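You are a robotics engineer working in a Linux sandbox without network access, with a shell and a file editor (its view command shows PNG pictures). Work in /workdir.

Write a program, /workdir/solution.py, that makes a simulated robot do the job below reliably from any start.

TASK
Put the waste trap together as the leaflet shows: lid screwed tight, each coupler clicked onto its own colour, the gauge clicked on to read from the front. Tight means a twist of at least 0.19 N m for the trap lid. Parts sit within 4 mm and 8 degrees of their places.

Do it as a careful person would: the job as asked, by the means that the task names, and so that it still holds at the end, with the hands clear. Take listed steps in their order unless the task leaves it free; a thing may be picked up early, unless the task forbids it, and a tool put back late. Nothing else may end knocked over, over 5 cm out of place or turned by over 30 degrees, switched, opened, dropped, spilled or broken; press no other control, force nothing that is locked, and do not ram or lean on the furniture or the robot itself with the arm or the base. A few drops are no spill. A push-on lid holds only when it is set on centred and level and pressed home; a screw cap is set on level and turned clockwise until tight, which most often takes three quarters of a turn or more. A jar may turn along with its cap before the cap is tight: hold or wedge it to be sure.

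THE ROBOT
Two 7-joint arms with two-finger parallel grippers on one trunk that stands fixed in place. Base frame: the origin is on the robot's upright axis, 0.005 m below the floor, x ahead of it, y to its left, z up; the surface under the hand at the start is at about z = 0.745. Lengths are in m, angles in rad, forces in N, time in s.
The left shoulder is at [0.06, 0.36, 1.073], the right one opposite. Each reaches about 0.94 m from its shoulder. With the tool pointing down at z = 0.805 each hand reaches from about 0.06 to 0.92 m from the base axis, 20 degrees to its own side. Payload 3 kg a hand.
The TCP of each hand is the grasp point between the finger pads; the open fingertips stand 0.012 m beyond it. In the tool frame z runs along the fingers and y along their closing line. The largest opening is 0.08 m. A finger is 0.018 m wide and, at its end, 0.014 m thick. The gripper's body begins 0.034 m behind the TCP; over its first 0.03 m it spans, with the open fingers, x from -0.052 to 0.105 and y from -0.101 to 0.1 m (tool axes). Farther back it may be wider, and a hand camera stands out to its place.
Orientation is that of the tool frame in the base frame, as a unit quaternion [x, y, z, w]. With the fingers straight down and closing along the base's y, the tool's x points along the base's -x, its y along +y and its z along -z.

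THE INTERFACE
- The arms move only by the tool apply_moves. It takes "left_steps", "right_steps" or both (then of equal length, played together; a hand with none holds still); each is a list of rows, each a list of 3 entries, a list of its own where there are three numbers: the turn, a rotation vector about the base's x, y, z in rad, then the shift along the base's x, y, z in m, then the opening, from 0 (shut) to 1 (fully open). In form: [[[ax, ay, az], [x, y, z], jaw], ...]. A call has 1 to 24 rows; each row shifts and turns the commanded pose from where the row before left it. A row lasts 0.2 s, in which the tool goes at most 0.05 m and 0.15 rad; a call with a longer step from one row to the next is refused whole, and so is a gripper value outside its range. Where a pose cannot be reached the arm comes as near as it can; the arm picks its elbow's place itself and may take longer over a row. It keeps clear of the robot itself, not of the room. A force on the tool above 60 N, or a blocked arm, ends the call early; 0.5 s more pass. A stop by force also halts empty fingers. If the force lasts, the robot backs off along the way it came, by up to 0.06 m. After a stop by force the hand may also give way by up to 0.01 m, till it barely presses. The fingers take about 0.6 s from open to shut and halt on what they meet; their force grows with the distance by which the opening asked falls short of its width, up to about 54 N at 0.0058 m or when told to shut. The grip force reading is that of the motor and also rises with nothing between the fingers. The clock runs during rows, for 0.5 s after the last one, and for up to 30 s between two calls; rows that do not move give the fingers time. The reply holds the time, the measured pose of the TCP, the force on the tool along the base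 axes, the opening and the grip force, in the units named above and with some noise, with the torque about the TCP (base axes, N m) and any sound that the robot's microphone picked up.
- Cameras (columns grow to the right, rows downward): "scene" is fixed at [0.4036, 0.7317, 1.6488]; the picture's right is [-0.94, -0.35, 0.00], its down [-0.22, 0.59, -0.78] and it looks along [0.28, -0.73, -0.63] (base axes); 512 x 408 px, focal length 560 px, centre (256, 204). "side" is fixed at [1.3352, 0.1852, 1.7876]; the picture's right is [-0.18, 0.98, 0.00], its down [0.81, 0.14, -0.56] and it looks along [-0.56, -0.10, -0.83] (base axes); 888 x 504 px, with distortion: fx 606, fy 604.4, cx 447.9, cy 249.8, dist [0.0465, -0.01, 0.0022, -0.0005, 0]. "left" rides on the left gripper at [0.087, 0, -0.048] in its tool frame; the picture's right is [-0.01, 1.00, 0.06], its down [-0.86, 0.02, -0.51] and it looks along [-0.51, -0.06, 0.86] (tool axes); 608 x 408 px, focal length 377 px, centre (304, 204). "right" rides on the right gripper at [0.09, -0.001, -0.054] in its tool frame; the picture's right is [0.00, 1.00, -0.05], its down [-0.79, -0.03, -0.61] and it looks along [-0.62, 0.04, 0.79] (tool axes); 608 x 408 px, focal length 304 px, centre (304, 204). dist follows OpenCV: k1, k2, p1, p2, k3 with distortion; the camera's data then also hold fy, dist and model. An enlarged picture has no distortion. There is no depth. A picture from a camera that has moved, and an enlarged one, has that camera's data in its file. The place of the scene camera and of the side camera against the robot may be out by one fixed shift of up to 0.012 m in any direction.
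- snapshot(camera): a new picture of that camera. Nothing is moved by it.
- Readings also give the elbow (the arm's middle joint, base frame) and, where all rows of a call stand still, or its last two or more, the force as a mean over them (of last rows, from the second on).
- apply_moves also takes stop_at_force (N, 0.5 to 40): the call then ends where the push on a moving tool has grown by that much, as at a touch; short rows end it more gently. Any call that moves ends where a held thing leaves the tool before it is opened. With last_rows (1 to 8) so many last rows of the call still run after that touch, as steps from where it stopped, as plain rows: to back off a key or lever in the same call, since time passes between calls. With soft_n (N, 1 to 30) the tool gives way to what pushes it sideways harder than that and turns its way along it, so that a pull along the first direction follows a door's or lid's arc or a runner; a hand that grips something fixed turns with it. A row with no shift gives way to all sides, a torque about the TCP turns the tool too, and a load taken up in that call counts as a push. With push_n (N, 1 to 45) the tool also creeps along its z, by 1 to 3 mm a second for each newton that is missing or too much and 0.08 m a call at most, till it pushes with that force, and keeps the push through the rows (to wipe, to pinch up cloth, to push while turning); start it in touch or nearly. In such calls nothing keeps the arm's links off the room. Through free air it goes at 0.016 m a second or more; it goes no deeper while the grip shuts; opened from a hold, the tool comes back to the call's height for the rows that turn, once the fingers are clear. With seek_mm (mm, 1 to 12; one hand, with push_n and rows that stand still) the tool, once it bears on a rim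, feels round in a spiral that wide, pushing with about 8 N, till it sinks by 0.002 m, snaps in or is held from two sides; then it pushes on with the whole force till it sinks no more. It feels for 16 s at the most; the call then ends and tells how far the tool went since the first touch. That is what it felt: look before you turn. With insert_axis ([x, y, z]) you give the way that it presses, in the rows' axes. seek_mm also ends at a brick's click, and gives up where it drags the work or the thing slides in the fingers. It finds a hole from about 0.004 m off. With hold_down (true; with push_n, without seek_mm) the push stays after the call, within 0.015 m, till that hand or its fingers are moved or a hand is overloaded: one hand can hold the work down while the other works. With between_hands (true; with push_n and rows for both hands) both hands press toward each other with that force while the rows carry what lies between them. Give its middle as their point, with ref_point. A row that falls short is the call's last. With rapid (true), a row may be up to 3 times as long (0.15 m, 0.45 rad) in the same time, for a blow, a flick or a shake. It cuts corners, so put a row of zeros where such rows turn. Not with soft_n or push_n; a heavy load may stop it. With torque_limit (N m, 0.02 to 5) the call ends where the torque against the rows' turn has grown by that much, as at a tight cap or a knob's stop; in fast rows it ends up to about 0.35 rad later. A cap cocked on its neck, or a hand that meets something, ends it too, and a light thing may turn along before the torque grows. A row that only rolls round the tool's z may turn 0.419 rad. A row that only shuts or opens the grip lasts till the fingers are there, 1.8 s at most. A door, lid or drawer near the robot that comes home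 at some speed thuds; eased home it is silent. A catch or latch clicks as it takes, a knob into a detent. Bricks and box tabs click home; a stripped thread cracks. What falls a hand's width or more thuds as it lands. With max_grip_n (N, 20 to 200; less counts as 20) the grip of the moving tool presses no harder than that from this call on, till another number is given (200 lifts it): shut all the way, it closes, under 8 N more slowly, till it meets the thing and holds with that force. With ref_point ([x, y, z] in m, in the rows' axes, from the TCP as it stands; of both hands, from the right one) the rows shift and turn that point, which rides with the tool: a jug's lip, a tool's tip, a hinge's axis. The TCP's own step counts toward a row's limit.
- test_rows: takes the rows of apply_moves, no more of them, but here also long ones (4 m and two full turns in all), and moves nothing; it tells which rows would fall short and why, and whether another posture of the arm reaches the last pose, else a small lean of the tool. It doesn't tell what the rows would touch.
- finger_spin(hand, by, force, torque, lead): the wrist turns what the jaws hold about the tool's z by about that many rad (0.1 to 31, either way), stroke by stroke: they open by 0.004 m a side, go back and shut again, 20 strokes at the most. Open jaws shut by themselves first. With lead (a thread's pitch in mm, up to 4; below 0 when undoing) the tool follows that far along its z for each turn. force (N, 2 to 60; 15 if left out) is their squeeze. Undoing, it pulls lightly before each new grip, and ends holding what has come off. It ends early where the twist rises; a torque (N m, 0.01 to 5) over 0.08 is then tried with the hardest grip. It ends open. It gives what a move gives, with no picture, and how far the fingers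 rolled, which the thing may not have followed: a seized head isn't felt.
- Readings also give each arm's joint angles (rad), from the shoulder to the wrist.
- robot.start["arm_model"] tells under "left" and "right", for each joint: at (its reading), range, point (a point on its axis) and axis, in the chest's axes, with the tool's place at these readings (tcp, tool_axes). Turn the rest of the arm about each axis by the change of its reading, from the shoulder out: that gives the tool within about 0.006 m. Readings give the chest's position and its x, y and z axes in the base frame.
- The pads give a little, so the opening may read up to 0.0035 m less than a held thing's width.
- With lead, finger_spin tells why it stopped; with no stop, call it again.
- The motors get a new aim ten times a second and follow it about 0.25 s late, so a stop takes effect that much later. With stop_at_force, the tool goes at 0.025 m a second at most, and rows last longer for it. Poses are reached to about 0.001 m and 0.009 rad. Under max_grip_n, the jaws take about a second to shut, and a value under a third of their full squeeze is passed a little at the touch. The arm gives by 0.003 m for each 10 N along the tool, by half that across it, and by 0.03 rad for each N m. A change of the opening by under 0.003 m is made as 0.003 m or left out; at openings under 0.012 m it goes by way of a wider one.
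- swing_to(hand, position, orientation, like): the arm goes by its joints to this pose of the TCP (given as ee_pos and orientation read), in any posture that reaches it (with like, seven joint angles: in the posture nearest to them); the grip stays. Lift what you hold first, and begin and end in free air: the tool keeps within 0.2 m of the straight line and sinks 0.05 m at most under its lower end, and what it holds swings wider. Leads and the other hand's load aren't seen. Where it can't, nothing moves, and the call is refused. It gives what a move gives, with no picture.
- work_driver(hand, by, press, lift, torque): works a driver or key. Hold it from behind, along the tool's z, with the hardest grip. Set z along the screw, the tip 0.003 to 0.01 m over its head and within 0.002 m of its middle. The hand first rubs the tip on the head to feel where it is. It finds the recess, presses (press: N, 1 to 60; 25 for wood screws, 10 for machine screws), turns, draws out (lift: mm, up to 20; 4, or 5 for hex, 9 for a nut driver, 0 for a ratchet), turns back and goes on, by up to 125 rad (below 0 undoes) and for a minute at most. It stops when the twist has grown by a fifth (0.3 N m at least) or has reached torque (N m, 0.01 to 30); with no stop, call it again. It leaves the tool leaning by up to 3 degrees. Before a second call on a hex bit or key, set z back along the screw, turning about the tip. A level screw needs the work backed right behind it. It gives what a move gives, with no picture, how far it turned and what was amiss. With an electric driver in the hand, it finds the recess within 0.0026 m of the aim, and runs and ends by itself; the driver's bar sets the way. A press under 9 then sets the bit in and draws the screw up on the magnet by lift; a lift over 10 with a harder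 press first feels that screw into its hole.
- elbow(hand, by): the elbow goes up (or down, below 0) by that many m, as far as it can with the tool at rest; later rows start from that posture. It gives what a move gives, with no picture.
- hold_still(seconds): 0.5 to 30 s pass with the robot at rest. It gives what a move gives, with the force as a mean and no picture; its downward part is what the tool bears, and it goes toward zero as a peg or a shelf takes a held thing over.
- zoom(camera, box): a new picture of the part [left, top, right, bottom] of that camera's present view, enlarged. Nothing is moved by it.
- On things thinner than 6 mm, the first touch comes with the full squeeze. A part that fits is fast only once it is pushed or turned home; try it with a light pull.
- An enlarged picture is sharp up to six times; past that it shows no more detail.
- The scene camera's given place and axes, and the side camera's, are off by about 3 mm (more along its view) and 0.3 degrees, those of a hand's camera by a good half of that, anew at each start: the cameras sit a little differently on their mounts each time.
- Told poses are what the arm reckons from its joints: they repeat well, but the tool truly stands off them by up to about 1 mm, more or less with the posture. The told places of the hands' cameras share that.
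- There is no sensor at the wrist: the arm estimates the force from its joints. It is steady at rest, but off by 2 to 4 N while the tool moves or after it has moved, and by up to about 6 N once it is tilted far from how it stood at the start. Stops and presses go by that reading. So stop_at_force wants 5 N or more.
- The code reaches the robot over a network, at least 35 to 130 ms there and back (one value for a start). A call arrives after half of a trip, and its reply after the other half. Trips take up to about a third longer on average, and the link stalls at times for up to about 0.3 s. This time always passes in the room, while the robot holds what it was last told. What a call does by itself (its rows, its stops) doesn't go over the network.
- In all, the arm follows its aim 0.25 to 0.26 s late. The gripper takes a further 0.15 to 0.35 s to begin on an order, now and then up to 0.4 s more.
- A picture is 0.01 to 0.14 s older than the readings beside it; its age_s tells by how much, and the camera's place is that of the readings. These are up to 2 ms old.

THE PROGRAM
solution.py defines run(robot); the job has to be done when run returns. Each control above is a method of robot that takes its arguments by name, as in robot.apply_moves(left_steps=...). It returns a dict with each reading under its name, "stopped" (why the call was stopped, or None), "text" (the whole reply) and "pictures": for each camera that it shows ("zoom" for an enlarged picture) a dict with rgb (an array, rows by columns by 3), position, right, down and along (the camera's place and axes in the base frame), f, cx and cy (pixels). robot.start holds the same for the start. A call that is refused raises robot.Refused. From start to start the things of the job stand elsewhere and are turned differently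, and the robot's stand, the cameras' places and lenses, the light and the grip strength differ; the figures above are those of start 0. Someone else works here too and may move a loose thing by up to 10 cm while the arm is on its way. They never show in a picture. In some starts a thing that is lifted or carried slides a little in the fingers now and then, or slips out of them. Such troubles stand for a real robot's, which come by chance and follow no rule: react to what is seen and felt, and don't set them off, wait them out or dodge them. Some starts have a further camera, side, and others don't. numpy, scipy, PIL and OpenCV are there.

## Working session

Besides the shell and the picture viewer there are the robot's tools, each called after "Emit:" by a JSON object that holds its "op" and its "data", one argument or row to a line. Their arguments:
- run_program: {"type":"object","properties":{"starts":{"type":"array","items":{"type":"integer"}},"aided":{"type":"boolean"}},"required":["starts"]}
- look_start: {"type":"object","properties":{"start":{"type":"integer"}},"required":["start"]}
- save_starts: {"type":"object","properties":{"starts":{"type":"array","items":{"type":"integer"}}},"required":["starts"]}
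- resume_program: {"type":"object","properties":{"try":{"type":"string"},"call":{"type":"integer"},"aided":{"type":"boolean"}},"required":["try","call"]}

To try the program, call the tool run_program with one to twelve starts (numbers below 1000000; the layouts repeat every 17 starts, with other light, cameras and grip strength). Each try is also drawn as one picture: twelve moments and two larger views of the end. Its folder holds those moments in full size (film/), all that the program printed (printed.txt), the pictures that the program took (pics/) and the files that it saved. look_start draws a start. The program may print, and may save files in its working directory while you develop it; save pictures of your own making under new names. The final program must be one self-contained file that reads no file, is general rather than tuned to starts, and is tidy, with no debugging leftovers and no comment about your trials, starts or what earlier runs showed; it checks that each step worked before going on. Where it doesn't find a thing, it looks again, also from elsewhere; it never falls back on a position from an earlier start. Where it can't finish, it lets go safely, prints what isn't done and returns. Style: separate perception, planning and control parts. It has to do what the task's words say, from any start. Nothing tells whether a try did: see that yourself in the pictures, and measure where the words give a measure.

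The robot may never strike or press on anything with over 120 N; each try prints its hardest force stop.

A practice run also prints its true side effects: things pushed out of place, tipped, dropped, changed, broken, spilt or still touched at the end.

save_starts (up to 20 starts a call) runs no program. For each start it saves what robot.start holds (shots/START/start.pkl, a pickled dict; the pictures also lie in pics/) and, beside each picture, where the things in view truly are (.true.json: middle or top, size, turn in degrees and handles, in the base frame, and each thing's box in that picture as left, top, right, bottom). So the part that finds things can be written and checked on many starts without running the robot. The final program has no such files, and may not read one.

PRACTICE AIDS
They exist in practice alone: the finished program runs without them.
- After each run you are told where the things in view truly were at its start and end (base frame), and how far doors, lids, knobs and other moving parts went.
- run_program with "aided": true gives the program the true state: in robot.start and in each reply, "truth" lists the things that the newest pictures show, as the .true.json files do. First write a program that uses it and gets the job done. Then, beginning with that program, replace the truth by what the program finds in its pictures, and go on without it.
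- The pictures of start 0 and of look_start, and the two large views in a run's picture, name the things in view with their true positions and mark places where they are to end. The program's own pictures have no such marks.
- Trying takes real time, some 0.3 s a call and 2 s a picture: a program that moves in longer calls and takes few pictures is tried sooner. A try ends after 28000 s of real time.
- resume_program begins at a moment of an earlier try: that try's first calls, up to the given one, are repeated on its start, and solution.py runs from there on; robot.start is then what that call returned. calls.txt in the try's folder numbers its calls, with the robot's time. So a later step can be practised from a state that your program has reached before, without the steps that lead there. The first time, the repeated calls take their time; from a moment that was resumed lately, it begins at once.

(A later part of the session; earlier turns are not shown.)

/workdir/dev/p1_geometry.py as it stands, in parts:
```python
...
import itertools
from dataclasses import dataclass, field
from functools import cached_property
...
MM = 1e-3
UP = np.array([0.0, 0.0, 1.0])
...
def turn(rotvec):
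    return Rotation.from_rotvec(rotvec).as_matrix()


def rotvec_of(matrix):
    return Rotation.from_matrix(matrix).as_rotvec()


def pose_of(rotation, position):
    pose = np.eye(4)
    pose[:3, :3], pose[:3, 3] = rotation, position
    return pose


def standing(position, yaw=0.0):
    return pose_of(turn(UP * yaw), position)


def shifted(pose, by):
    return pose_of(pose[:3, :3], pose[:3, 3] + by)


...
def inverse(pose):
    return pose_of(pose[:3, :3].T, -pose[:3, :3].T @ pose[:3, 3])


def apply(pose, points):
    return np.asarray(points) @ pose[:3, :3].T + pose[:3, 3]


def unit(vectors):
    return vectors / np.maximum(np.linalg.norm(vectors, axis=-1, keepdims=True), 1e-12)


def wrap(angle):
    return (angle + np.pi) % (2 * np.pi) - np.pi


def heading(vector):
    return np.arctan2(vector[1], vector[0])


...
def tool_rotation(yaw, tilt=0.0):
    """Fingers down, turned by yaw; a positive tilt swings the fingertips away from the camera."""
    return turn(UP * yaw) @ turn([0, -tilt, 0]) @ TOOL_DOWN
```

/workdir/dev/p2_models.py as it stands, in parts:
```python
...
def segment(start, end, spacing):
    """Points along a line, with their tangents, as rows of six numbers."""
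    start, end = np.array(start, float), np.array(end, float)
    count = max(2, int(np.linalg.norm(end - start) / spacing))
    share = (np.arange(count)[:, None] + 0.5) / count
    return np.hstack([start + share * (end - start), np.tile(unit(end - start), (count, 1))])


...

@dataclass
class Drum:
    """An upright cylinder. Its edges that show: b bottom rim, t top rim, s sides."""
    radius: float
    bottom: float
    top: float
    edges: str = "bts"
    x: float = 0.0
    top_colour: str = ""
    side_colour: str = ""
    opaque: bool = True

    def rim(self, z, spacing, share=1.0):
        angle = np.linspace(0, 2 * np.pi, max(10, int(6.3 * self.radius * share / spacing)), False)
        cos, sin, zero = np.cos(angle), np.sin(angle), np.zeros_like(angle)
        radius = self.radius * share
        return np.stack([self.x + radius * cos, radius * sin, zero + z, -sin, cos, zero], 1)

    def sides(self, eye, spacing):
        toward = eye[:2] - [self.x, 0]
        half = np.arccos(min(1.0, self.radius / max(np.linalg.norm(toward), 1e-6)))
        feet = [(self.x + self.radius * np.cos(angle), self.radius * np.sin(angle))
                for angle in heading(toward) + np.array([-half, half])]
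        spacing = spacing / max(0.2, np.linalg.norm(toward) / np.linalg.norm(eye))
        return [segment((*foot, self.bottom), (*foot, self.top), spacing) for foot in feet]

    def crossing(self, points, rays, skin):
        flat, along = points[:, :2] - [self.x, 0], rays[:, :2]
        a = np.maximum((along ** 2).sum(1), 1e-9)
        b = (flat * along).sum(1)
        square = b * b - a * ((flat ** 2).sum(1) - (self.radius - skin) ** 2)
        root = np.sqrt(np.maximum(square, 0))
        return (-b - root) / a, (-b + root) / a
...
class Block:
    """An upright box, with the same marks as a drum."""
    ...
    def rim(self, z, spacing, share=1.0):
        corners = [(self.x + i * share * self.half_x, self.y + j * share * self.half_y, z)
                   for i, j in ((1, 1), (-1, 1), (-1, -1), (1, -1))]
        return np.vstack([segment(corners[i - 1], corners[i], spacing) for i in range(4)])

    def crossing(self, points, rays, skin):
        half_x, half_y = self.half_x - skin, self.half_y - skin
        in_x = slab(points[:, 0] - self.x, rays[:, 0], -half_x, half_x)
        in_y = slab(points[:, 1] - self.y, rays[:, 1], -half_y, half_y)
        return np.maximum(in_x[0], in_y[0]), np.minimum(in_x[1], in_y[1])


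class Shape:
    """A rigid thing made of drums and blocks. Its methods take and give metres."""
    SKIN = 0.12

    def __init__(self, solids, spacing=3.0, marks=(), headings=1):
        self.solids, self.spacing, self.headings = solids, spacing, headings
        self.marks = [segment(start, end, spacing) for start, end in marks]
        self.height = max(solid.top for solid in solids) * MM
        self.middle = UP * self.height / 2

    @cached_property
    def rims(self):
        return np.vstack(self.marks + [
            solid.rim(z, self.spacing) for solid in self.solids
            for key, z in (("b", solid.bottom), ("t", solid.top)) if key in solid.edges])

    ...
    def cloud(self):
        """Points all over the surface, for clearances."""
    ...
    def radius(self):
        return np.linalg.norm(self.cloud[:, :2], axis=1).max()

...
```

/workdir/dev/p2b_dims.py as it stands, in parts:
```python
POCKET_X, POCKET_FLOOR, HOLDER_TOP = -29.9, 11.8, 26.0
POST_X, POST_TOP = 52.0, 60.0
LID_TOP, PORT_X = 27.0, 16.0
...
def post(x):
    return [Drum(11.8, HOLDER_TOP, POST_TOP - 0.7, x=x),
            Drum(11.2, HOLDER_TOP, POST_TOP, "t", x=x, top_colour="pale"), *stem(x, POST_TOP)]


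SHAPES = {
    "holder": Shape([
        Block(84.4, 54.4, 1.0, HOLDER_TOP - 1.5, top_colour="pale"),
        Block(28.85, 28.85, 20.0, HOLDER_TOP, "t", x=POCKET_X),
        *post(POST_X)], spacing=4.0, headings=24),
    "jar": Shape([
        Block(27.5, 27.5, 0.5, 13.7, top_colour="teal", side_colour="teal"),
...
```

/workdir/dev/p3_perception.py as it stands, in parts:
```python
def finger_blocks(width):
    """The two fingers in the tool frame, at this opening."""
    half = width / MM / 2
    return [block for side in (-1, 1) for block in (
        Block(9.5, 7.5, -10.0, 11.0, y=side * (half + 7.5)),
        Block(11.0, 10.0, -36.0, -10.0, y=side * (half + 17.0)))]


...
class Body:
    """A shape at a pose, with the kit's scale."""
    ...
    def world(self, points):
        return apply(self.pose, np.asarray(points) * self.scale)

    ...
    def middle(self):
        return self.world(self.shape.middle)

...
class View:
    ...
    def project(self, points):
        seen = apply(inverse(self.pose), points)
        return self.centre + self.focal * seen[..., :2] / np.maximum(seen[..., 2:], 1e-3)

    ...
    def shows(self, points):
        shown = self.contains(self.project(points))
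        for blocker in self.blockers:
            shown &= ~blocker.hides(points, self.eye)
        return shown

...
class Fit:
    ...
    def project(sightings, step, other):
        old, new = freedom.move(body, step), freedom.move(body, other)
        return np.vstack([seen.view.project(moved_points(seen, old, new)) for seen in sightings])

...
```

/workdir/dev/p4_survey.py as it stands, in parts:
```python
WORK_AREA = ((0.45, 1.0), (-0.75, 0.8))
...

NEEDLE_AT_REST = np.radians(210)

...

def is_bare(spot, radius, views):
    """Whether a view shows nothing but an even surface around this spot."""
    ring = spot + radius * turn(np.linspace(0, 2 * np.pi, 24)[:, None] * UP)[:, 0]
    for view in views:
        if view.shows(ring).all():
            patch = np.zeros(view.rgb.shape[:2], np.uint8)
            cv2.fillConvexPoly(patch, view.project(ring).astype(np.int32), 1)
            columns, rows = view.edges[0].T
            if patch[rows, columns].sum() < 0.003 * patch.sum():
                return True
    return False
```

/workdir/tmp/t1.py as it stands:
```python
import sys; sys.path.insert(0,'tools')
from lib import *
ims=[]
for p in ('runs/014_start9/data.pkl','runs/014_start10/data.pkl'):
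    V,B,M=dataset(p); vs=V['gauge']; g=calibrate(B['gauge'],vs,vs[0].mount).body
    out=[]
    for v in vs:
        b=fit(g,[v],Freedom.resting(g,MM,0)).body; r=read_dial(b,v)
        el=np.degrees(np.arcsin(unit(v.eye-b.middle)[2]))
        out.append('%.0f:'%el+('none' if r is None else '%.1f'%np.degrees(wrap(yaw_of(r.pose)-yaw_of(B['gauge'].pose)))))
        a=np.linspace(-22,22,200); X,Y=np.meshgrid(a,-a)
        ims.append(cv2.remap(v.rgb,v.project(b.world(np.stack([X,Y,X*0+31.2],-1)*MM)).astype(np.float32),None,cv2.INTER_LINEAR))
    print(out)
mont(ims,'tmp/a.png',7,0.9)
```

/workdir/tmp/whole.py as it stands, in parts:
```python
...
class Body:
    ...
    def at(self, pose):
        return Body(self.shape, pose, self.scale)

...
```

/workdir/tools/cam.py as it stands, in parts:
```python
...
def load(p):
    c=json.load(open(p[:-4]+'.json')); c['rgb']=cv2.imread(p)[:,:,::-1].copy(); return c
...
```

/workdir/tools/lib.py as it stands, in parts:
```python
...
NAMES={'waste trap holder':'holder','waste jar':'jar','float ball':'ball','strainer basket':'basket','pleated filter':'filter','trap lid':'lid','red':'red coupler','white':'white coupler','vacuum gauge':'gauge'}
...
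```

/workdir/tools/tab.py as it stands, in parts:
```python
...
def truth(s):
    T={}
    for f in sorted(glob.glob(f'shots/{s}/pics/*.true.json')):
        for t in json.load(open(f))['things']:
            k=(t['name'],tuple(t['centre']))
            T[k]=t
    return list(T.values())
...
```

View /workdir/tmp/a.png

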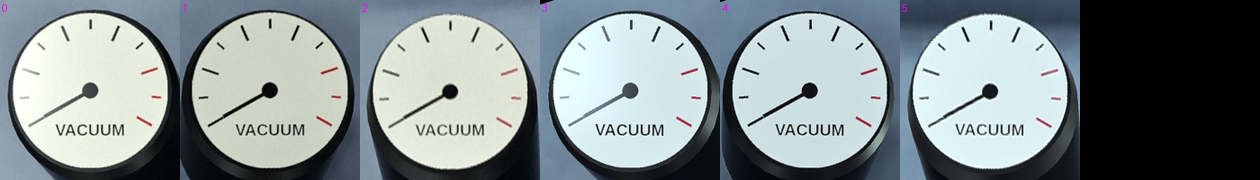

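```bash
cd /workdir; python3 - <<'E'
s=open('dev/p4_survey.py').read()
a=s.index('NEEDLE_AT_REST'); b=s.index('def is_bare')
s=s[:a]+'''DIAL_TOP, DIAL_PIXELS = 31.0, 2.5
DIAL_STROKES = [(210, 0.0)] + [(210 - 24 * i, 15.5 if i % 2 else 13.7) for i in range(11)]


def dial_pattern(angle):
    """The needle and the ticks of a dial that is turned by this angle."""
    pattern = np.zeros((93, 93), np.uint8)
    for degrees, inner in DIAL_STROKES:
        way = turn(UP * (angle + np.radians(degrees)))[:2, 0] * DIAL_PIXELS
        ends = [np.round(16 * (46 + radius * way)).astype(int).tolist() for radius in (inner, 17.5)]
        cv2.line(pattern, *ends, 255, 2, cv2.LINE_AA, 4)
    return cv2.GaussianBlur(pattern, (0, 0), 0.7)


def read_dial(gauge, views):
    """The gauge turned about its axis so that its dial lies as the views show it, or None."""
    x, y = np.meshgrid(*[np.arange(-51, 52) / DIAL_PIXELS] * 2)
    points = gauge.world(np.stack([x, y, np.full(x.shape, DIAL_TOP)], -1) * MM)
    on_dial, inks = np.hypot(x, y) < 17, []
    for view in views:
        grey = cv2.cvtColor(view.rgb, cv2.COLOR_RGB2GRAY)
        face = cv2.remap(grey, view.project(points).astype(np.float32), None, cv2.INTER_LINEAR)
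        shown = on_dial & view.shows(points.reshape(-1, 3)).reshape(x.shape)
        inks.append(cv2.morphologyEx(face, cv2.MORPH_BLACKHAT, np.ones((9, 9))) * shown)

    def likeness(angle):
        pattern = dial_pattern(angle)
        return max(cv2.matchTemplate(ink, pattern, cv2.TM_CCOEFF_NORMED).max() for ink in inks)

    angle = max(np.radians(np.arange(0, 360, 0.5)), key=likeness)
    return gauge.at(gauge.pose @ standing(np.zeros(3), angle)) if likeness(angle) > 0.25 else None


'''+s[b:]
open('dev/p4_survey.py','w').write(s)
E
python3 tmp/t1.py
python3 - <<'E'
s=open('/workdir/dev/p2_models.py').read()
s=s.replace('''        return np.maximum(in_x[0], in_y[0]), np.minimum(in_x[1], in_y[1])
''','''        return np.maximum(in_x[0], in_y[0]), np.minimum(in_x[1], in_y[1])

    @property
    def bounds(self):
        return np.array([[self.x - self.half_x, self.y - self.half_y, self.bottom],
                         [self.x + self.half_x, self.y + self.half_y, self.top]]) * MM
''')
s=s.replace('''    def __init__(self, solids, spacing=3.0, marks=(), headings=1):
        self.solids, self.spacing, self.headings = solids, spacing, headings
        self.marks = [segment(start, end, spacing) for start, end in marks]
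        self.height = max(solid.top for solid in solids) * MM
        self.middle = UP * self.height / 2
''','''    def __init__(self, solids, spacing=3.0, headings=1):
        self.solids, self.spacing, self.headings = solids, spacing, headings
        self.height = max(solid.top for solid in solids) * MM
        self.middle = np.array([solids[0].x * MM, 0, (solids[0].bottom * MM + self.height) / 2])
''').replace('''        return np.vstack(self.marks + [
''','''        return np.vstack([
''').replace("return np.linalg.norm(self.cloud[:, :2], axis=1).max()","return np.linalg.norm((self.cloud - self.middle)[:, :2], axis=1).max()")
open('/workdir/dev/p2_models.py','w').write(s)
s=open('/workdir/dev/p2b_dims.py').read()
s=s.replace('''    "jar": Shape([''','''    "post": Shape(post(POST_X), spacing=1.5),
    "jar": Shape([''').replace('''spacing=4.0, headings=24),
    "ball"''','''spacing=4.0, headings=7),
    "ball"''')
s=s.rstrip('\n')+'''


@dataclass
class Part:
    """One step of the leaflet. Lengths are nominal, in mm."""
    name: str
    base: str               # what it goes onto
    seat: tuple             # x and z of its foot there
    entry: float            # how far it slides in or on
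    girth: float            # its width where it is gripped
    tips: float             # how far above its foot the fingertips end
    squeeze: float = 200.0  # the grip's limit, in N
    fall: float = 0.0       # the last stretch, where the fingers cannot follow
    play: float = 3.5       # how far off its seat it may stand
    keyed: bool = False     # whether it has to face as its base does
    clicks: bool = False


LEAFLET = [
    Part("jar", "holder", (POCKET_X, POCKET_FLOOR), entry=14.2, girth=50.4, tips=81, keyed=True),
    Part("ball", "jar", (0, 14.0), entry=86, girth=31.6, tips=9, squeeze=25, fall=80, play=13),
    Part("basket", "jar", (0, 60.0), entry=40, girth=50, tips=41.5, squeeze=35),
    Part("filter", "basket", (0, 4.0), entry=46, girth=33.3, tips=35, squeeze=25, fall=13),
    Part("lid", "jar", (0, 88.6), entry=11.4, girth=58.8, tips=7),
    Part("red coupler", "lid", (-PORT_X, LID_TOP), entry=9, girth=16, tips=5, clicks=True),
    Part("white coupler", "lid", (PORT_X, LID_TOP), entry=9, girth=16, tips=5, clicks=True),
    Part("gauge", "holder", (POST_X, POST_TOP), entry=9, girth=43, tips=16, keyed=True, clicks=True),
]


'''
open('/workdir/dev/p2b_dims.py','w').write(s)
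E
cat > dev/p5_planning.py <<'E'
# ======================================================================================
# Planning: which arm takes a part, how the hand stands, and by which way it goes
# ======================================================================================

SIDES = ("left", "right")
SHOULDERS = {"left": np.array([0.06, 0.36, 1.073]), "right": np.array([0.06, -0.36, 1.073])}
UPPER_ARM, FOREARM, WRIST_OFFSET, TOOL_LENGTH = 0.327, 0.392, 0.088, 0.207
STRETCH, LEAST_BEND = 0.713, -0.25
ROLL_MIDDLE, ROLL_PLAY = {"left": -0.785, "right": 0.785}, 2.7
HAND = [Block(22, 102, -60, -34), Block(32, 102, -125, -60), Block(12, 18, -88, -45, x=-40),
        Block(24, 22, -100, -38, x=90), Block(30, 20, -125, -75, x=60),
        Block(52, 72, -220, -120, y=-18)]
SPINS = np.linspace(0, 2 * np.pi, 36, False)
TILTS = np.linspace(-0.9, 0.9, 19)
TRAY_FLOOR, TRAY_RIM = 4 * MM, 13 * MM


def posture(side, pose):
    """How much stretch is left to the arm at a tool pose, and the wrist's roll there."""
    along, camera = pose[:3, 2], pose[:3, 0]
    flange = pose[:3, 3] - TOOL_LENGTH * along - SHOULDERS[side]
    inward = -unit(flange - (flange @ along) * along)
    wrist = flange + WRIST_OFFSET * inward
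    span = np.linalg.norm(wrist)
    roll = wrap(np.arctan2(-np.cross(inward, camera) @ along, inward @ camera) - ROLL_MIDDLE[side])
    elbow = np.arccos(min(1.0, (FOREARM ** 2 + span ** 2 - UPPER_ARM ** 2) / (2 * FOREARM * span)))
    bend = np.arccos(along @ wrist / span) - elbow
    possible = abs(roll) < ROLL_PLAY and bend > LEAST_BEND
    return STRETCH - span if possible else -np.inf, roll + ROLL_MIDDLE[side]


def bearing(side, point):
    return heading(point - SHOULDERS[side])


def nearest_side(point):
    return min(SIDES, key=lambda side: np.linalg.norm(point - SHOULDERS[side]))


def wound_yaw(side, pose):
    """The tool's yaw, counted so that the way between two yaws avoids the wrist's stop."""
    about = bearing(side, pose[:3, 3]) + posture(side, pose)[1]
    return about + wrap(heading(pose[:3, 1]) - np.pi / 2 - about)


def within_reach(side, pose):
    """The pose, drawn toward the shoulder as far as the arm needs."""
    for _ in range(3):
        spare = posture(side, pose)[0]
        if -np.inf < spare < 0:
            pose = shifted(pose, (spare - MM) * unit((pose[:3, 3] - SHOULDERS[side]) * [1, 1, 0]))
    return pose


class Hand:
    """The room that a hand takes at one opening."""

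    def __init__(self, width):
        blocks = HAND + finger_blocks(width)
        self.shape = Shape(blocks)
        self.bounds = np.array([block.bounds for block in blocks], np.float32)
        self.corners = np.array([list(itertools.product(*bounds.T)) for bounds in self.bounds])

    def gap(self, pose, points, fingers=True):
        bounds = self.bounds if fingers else self.bounds[:len(HAND)]
        points = apply(inverse(pose), points).T.astype(np.float32)
        beyond = points - np.clip(points, bounds[:, 0, :, None], bounds[:, 1, :, None])
        return np.sqrt((beyond ** 2).sum(1).min(initial=1.0))


class Room:
    """What the hand has to keep clear of."""

    def __init__(self, bodies, table):
        self.points, self.table = np.vstack([body.cloud for body in bodies]), table
        self.tree = cKDTree(self.points[:, :2])

    def around(self, point):
        return self.points[self.tree.query_ball_point(point[:2], 0.17)]

    def floor_gap(self, hand, pose):
        lowest = apply(pose, hand.corners)[..., 2].min(1) - self.table
        return min(lowest[:len(HAND)].min() - TRAY_RIM, lowest[len(HAND):].min() + 8 * MM)

    @cached_property
    def skyline(self):
        """For each centimetre of the table, the height of what stands there or close by."""
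        heights = np.full((200, 200), self.table + TRAY_RIM)
        np.maximum.at(heights, self.cells(self.points), self.points[:, 2])
        return cv2.dilate(heights, np.ones((5, 5)))

    @staticmethod
    def cells(points):
        return tuple(np.clip(100 * points[:, :2] + [0, 100], 0, 199).astype(int).T)

    def headroom(self, points):
        return (points[:, 2] - self.skyline[self.cells(points)]).min()


def route(side, start, goal, bulk, room):
    """Waypoints up, over everything and to above the goal, for these points in the tool frame."""
    swing = wound_yaw(side, goal) - wound_yaw(side, start)
    rest = rotvec_of(turn(-UP * swing) @ goal[:3, :3] @ start[:3, :3].T)
    shift = goal[:3, 3] - start[:3, 3]
    count = 1 + int(max(np.hypot(swing, np.linalg.norm(rest)) / 0.13, np.linalg.norm(shift) / 0.035))
    path = [within_reach(side, pose_of(turn(UP * swing * share) @ turn(rest * share) @ start[:3, :3],
                                       start[:3, 3] + shift * share))
            for share in np.linspace(0, 1, count + 1)]
    level = max(pose[2, 3] - room.headroom(apply(pose, bulk)) for pose in path) + 15 * MM
    return [shifted(pose, UP * max(0.0, level - pose[2, 3])) for pose in path]


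def viewing_pose(camera, rotation, point, distance, aside=0.0):
    """The tool pose from which its camera has the point at this distance and this far aside."""
    return pose_of(rotation, point - rotation @ apply(camera, [aside, 0, distance]))


def poses_around(side, camera, point, room, count=6):
    """Tool poses for views of a point from sides that differ as much as the arm allows."""
    bulk, poses = Hand(0.08).shape.cloud, []
    for index, (roll, tilt) in enumerate(itertools.product(np.linspace(-1.6, 1.6, 9), (-0.35, 0, 0.3))):
        rotation = tool_rotation(bearing(side, point) + roll, tilt)
        pose = viewing_pose(camera, rotation, point, 0.2, 0.06 * (-1) ** index)
        pose = shifted(pose, UP * max(0.0, 0.02 - room.headroom(apply(pose, bulk))))
        if posture(side, pose)[0] > 0:
            poses.append(pose)
    chosen = poses[:1]
    while 0 < len(chosen) < min(count, len(poses)):
        chosen.append(max(poses, key=lambda pose: min(np.linalg.norm(pose - other) for other in chosen)))
    return sorted(chosen, key=lambda pose: wound_yaw(side, pose))


def opening_for(part, scale):
    return min(0.08, (part.girth * scale + 20) * MM)


def grip_on(part, scale, tilt, spin):
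    """A tool pose in the part's frame."""
    height = part.tips * scale + 11 * np.cos(tilt) + 9 * abs(np.sin(tilt))
    return pose_of(tool_rotation(spin, tilt), UP * height * MM)


def pose_costs(side, poses, part, body, room):
    """How awkward each tool pose is for holding a body: infinite where it cannot be taken."""
    hand, others, own = Hand(opening_for(part, body.scale)), room.around(body.middle), body.cloud
    costs = np.full(len(poses), np.inf)
    for index, pose in enumerate(poses):
        spare, roll = posture(side, pose)
        if spare < 0 or abs(pose[2, 1]) > 0.2:
            continue
        gap = min(room.floor_gap(hand, pose), hand.gap(pose, others), 2 * hand.gap(pose, own, False))
        if gap > 2 * MM:
            costs[index] = (2 * max(0.0, 1 - gap / 0.015) ** 2 + 0.3 * max(0.0, 1 - spare / 0.015)
                            + 2 * (1 + pose[2, 2]) + 0.3 * max(0.0, -pose[2, 0]) + 0.01 * abs(roll))
    return costs


def grip_costs(side, part, body, room):
    """The cost of each grip on a body, by tilt and by spin."""
    poses = [body.pose @ grip_on(part, body.scale, tilt, spin) for tilt in TILTS for spin in SPINS]
    return pose_costs(side, poses, part, body, room).reshape(len(TILTS), len(SPINS))


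@dataclass
class Transfer:
    """One arm takes a part with this grip and brings it to its seat or to a stopover."""
    cost: float = np.inf
    side: str = ""
    tilt: float = 0.0
    spin: float = 0.0
    stopover: np.ndarray = None


def cheapest(transfers):
    return min(transfers, key=lambda transfer: transfer.cost, default=Transfer())


def join(side, taking, putting, keyed):
    """The best grip for both ends of a way."""
    costs = taking + (putting if keyed else putting.min(1, keepdims=True))
    tilt, spin = np.unravel_index(costs.argmin(), costs.shape)
    return Transfer(costs[tilt, spin], side, TILTS[tilt], SPINS[spin])


def plan_direct(part, body, seat, room):
    return cheapest(join(side, grip_costs(side, part, body, room),
                         grip_costs(side, part, body.at(seat), room), part.keyed) for side in SIDES)


def plan_relay(part, body, seat, room, spots):
    """The first leg of the best way that leads over one of the spots, for a new grip there."""
    taking = {side: grip_costs(side, part, body, room) for side in SIDES}
    putting = {side: grip_costs(side, part, body.at(seat), room) for side in SIDES}
    transfers = []
    for spot in spots:
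        there = {side: grip_costs(side, part, body.at(standing(spot)), room) for side in SIDES}
        for index, yaw in enumerate(SPINS):
            turned = {side: np.roll(there[side], -index, axis=1) for side in SIDES}
            first = cheapest(join(side, taking[side], turned[side], True) for side in SIDES)
            second = cheapest(join(side, turned[side], putting[side], part.keyed) for side in SIDES)
            transfers.append(replace(first, cost=first.cost + second.cost, stopover=standing(spot, yaw)))
    return cheapest(transfers)


def plan_put(side, part, load, seat, room):
    """The seat, turned as suits the hand best where the part allows; load is in the tool frame."""
    seats = [seat @ standing(np.zeros(3), spin) for spin in (SPINS[:1] if part.keyed else SPINS)]
    costs = pose_costs(side, [each @ inverse(load.pose) for each in seats], part, load.at(seat), room)
    return seats[costs.argmin()] if np.isfinite(costs.min()) else None


def plan_stroke(part, lid, room):
    """The arm and grip that can turn the lid farthest clockwise, and by how much."""
    best, longest, step = Transfer(), 0.0, SPINS[1]
    for side in SIDES:
        costs = grip_costs(side, part, lid, room)
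        for tilt, spin in zip(*np.nonzero(np.isfinite(costs))):
            ahead = np.append(costs[tilt, spin - np.arange(25)], np.inf)
            length = (np.isinf(ahead).argmax() - 1) * step
            cost = 4 * ahead[np.isfinite(ahead)].mean() + 2 / (length + 0.01)
            if length > 0 and cost < best.cost:
                best, longest = Transfer(cost, side, TILTS[tilt], SPINS[spin]), length
    return best, longest


def spots_between(bodies, level):
    """Places among the bodies, those that both arms reach best first."""
    hull = cv2.convexHull(np.array([body.middle[:2] for body in bodies], np.float32))
    spots = [np.array([x, y, level])
             for x, y in itertools.product(*(np.arange(low, high, 0.015) for low, high in WORK_AREA))
             if cv2.pointPolygonTest(hull, (x, y), True) > -0.04]
    return sorted(spots, key=lambda spot: max(np.linalg.norm(spot - SHOULDERS[side]) for side in SIDES))


E
sed -i 's/from dataclasses import dataclass, field/from dataclasses import dataclass, field, replace/' dev/p1_geometry.py
cat > tmp/t3.py <<'E'
import sys; sys.path.insert(0,'tools')
from lib import *
from tab import truth
def layout(s):
    T={}; C=[]
    ts=truth(s)
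    for f in glob.glob(f'runs/01[48]_start{s}/data.pkl'): ts+=[t for t in pickle.load(open(f,'rb'))[1].values()]
    for t in ts:
        if t['name']=='hose coupler': C.append(t)
        else: T[t['name']]=t
    C.sort(key=lambda t:t['centre'][1]); T['white'],T['red']=C[0],C[-1]
    sc=T['waste trap holder']['size'][0]/0.170
    return {NAMES[n]:Body(SHAPES[NAMES[n]],standing([*t['centre'][:2],t['foot_top_z'][0]],np.radians(t['yaw'])),sc) for n,t in T.items() if n in NAMES}
if __name__=='__main__':
  for s in map(int,sys.argv[1:]):
    B=layout(s); table=B['holder'].pose[2,3]; B0=list(B.values()); out='%d:'%s; t0=time.time()
    for p in LEAFLET:
        base=B[p.base]; seat=pose_of(base.pose[:3,:3],base.world(np.array([p.seat[0],0,p.seat[1]])*MM))
        room=Room([b for n,b in B.items() if n!=p.name],table); rel=shifted(seat,UP*p.fall*MM*base.scale)
        t=plan_direct(p,B[p.name],rel,room); out+=' | %s %s %.1f c%.1f'%(p.name[:3],t.side[:1],t.tilt,t.cost)
        if t.cost>1.5:
            sp=[]
            for q in spots_between(B0,table+0.004):
                if room.tree.query(q[:2])[0]>0.06 and all(np.linalg.norm(q-o)>0.06 for o in sp): sp.append(q)
            r=plan_relay(p,B[p.name],rel,room,sp[:6]); out+=' RELAY %s %.1f c%.1f'%(r.side[:1],r.tilt,r.cost)+(str(r.stopover[:2,3]) if r.stopover is not None else '')
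        B[p.name]=B[p.name].at(seat@standing([0,0,0],0.31*(p.name=='lid')))
        if p.name=='lid':
            k,l=plan_stroke(p,B['lid'],room); out+=' stroke %s %.1f %.1f'%(k.side[:1],k.tilt,l)
    print(out,'t%.0f'%(time.time()-t0),flush=True)
E
export OMP_NUM_THREADS=1 OPENBLAS_NUM_THREADS=1; python3 tmp/t3.py 0 1 2 3 4 5 6 7 8 > tmp/o1 2>&1 & sleep 1; python3 tmp/t3.py 9 10 11 12 13 14 15 16 > tmp/o2 2>&1; wait; cat tmp/o1 tmp/o2
```

```text
0: | jar l -0.9 cinf RELAY l -0.7 c1.2[ 0.705 -0.075] | bal r -0.1 c1.2 | bas r -0.6 c1.1 | fil r -0.5 c1.7 RELAY l 0.0 c1.2[ 0.72  -0.015] | lid r 0.0 c0.0 stroke r 0.0 4.2 | red r -0.1 c0.9 | whi r -0.1 c0.9 | gau r 0.1 c0.1 t8
1: | jar l -0.9 cinf RELAY l -0.6 c0.9[ 0.705 -0.06 ] | bal r -0.1 c1.2 | bas r -0.6 c1.2 | fil r -0.5 c1.8 RELAY l 0.0 c1.3[0.72 0.  ] | lid r 0.0 c0.0 stroke r 0.0 4.2 | red r -0.1 c0.9 | whi r -0.1 c0.9 | gau r 0.1 c0.1 t9
2: | jar l 0.0 c0.0 | bal l -0.1 c1.2 | bas l 0.0 c0.2 | fil l -0.1 c1.2 | lid l -0.5 c0.8 stroke l 0.0 4.2 | red l -0.1 c0.9 | whi l -0.1 c1.0 | gau l -0.9 cinf RELAY r -0.2 c0.2[0.735 0.   ] t8
3: | jar l -0.5 c0.6 | bal r -0.1 c1.2 | bas l -0.5 c0.8 | fil r -0.4 c1.6 RELAY l 0.0 c1.2[0.675 0.   ] | lid r 0.0 c0.0 stroke r 0.0 4.2 | red r -0.1 c0.9 | whi r -0.1 c0.9 | gau r -0.2 c0.1 t8
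4: | jar l 0.0 c0.0 | bal l -0.1 c1.2 | bas l 0.0 c0.2 | fil l -0.1 c1.3 | lid r -0.5 c0.7 stroke l 0.0 4.2 | red l -0.1 c0.9 | whi l -0.3 c1.1 | gau l -0.9 cinf RELAY r 0.0 c1.4[0.63  0.075] t9
5: | jar l -0.1 c0.1 | bal l -0.1 c1.2 | bas l -0.1 c0.2 | fil l -0.1 c1.3 | lid r -0.5 c0.6 stroke l 0.0 4.2 | red l -0.3 c1.0 | whi l -0.6 c2.1 RELAY r 0.0 c0.9[0.645 0.12 ] | gau r 0.3 c0.4 t8
6: | jar l 0.0 c0.0 | bal l -0.1 c1.2 | bas l 0.0 c0.2 | fil l -0.1 c1.3 | lid l -0.5 c0.6 stroke l 0.0 4.2 | red l -0.1 c0.8 | whi l -0.1 c0.9 | gau r 0.3 c0.5 t6
7: | jar l 0.0 c0.0 | bal l -0.1 c1.2 | bas l 0.0 c0.2 | fil l -0.1 c1.3 | lid l -0.8 c2.2 RELAY r -0.3 c0.3[0.675 0.015] stroke l 0.0 4.2 | red l -0.1 c0.8 | whi l -0.2 c0.9 | gau r -0.8 c1.9 RELAY r -0.1 c0.3[ 0.69  -0.105] t10
8: | jar l 0.0 c0.0 | bal l -0.1 c1.2 | bas l 0.0 c0.2 | fil l -0.1 c1.2 | lid l -0.6 c0.9 stroke l 0.0 4.2 | red l -0.1 c0.9 | whi l -0.2 c1.1 | gau r -0.9 c2.5 RELAY r -0.1 c0.2[0.645 0.06 ] t7
9: | jar l 0.0 c0.0 | bal l -0.1 c1.2 | bas l 0.0 c0.2 | fil l -0.1 c1.2 | lid l -0.3 c0.2 stroke l 0.0 4.2 | red l -0.1 c0.9 | whi l -0.1 c0.9 | gau l -0.9 cinf RELAY r -0.2 c0.3[0.63 0.12] t7
10: | jar l 0.0 c0.0 | bal l -0.1 c1.2 | bas l 0.0 c0.2 | fil l -0.1 c1.3 | lid l -0.1 c0.1 stroke l 0.0 4.2 | red l -0.1 c0.8 | whi l -0.1 c0.8 | gau l -0.9 cinf RELAY r -0.3 c0.4[0.675 0.   ] t8
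11: | jar l -0.2 c0.2 | bal l -0.2 c1.3 | bas l -0.2 c0.4 | fil l -0.2 c1.4 | lid r -0.3 c0.3 stroke l 0.3 2.1 | red r -0.4 c1.3 | whi r 0.3 c1.4 | gau r 0.1 c0.1 t4
12: | jar l 0.7 c1.6 RELAY l -0.5 c0.8[0.72 0.  ] | bal r -0.3 c1.4 | bas l -0.7 c1.6 RELAY l -0.6 c1.3[0.72 0.  ] | fil l -0.7 c2.4 RELAY l 0.0 c1.3[0.72 0.  ] | lid r -0.1 c0.1 stroke r 0.1 2.8 | red r -0.1 c0.9 | whi r -0.2 c1.0 | gau r 0.1 c0.2 t11
13: | jar l -0.2 c0.2 | bal l -0.2 c1.3 | bas l -0.2 c0.4 | fil l -0.2 c1.4 | lid r -0.3 c0.4 stroke l 0.3 2.1 | red r -0.4 c1.2 | whi r -0.4 c1.4 | gau r 0.3 c0.4 t4
14: | jar l -0.9 cinf RELAY l -0.5 c0.6[ 0.705 -0.03 ] | bal r -0.1 c1.2 | bas r -0.8 c1.7 RELAY l -0.6 c1.3[0.705 0.   ] | fil r -0.5 c1.9 RELAY l 0.0 c1.3[0.705 0.   ] | lid r -0.1 c0.0 stroke r 0.1 3.5 | red r -0.1 c0.9 | whi r -0.1 c1.0 | gau r 0.1 c0.1 t11
15: | jar l 0.0 c0.0 | bal l -0.1 c1.2 | bas l 0.0 c0.2 | fil l -0.1 c1.3 | lid l -0.2 c0.1 stroke l 0.0 4.2 | red l -0.1 c0.9 | whi l -0.1 c0.9 | gau l -0.9 cinf RELAY r -0.3 c0.3[0.645 0.06 ] t7
16: | jar l 0.0 c0.0 | bal l -0.1 c1.2 | bas l 0.0 c0.2 | fil l -0.1 c1.2 | lid l -0.9 cinf RELAY r -0.7 c1.3[0.705 0.   ] stroke l 0.0 4.2 | red l -0.3 c1.0 | whi l -0.4 c1.4 | gau l -0.9 cinf RELAY r -0.3 c2.2[ 0.72 -0.06] t11Traceback (most recent call last):
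  File "/workdir/tmp/t1.py", line 8, in <module>
    b=fit(g,[v],Freedom.resting(g,MM,0)).body; r=read_dial(b,v)
                                                 ~~~~~~~~~^^^^^
  File "/workdir/tmp/whole.py", line 725, in read_dial
    for view in views:
                ^^^^^
TypeError: 'View' object is not iterable
```

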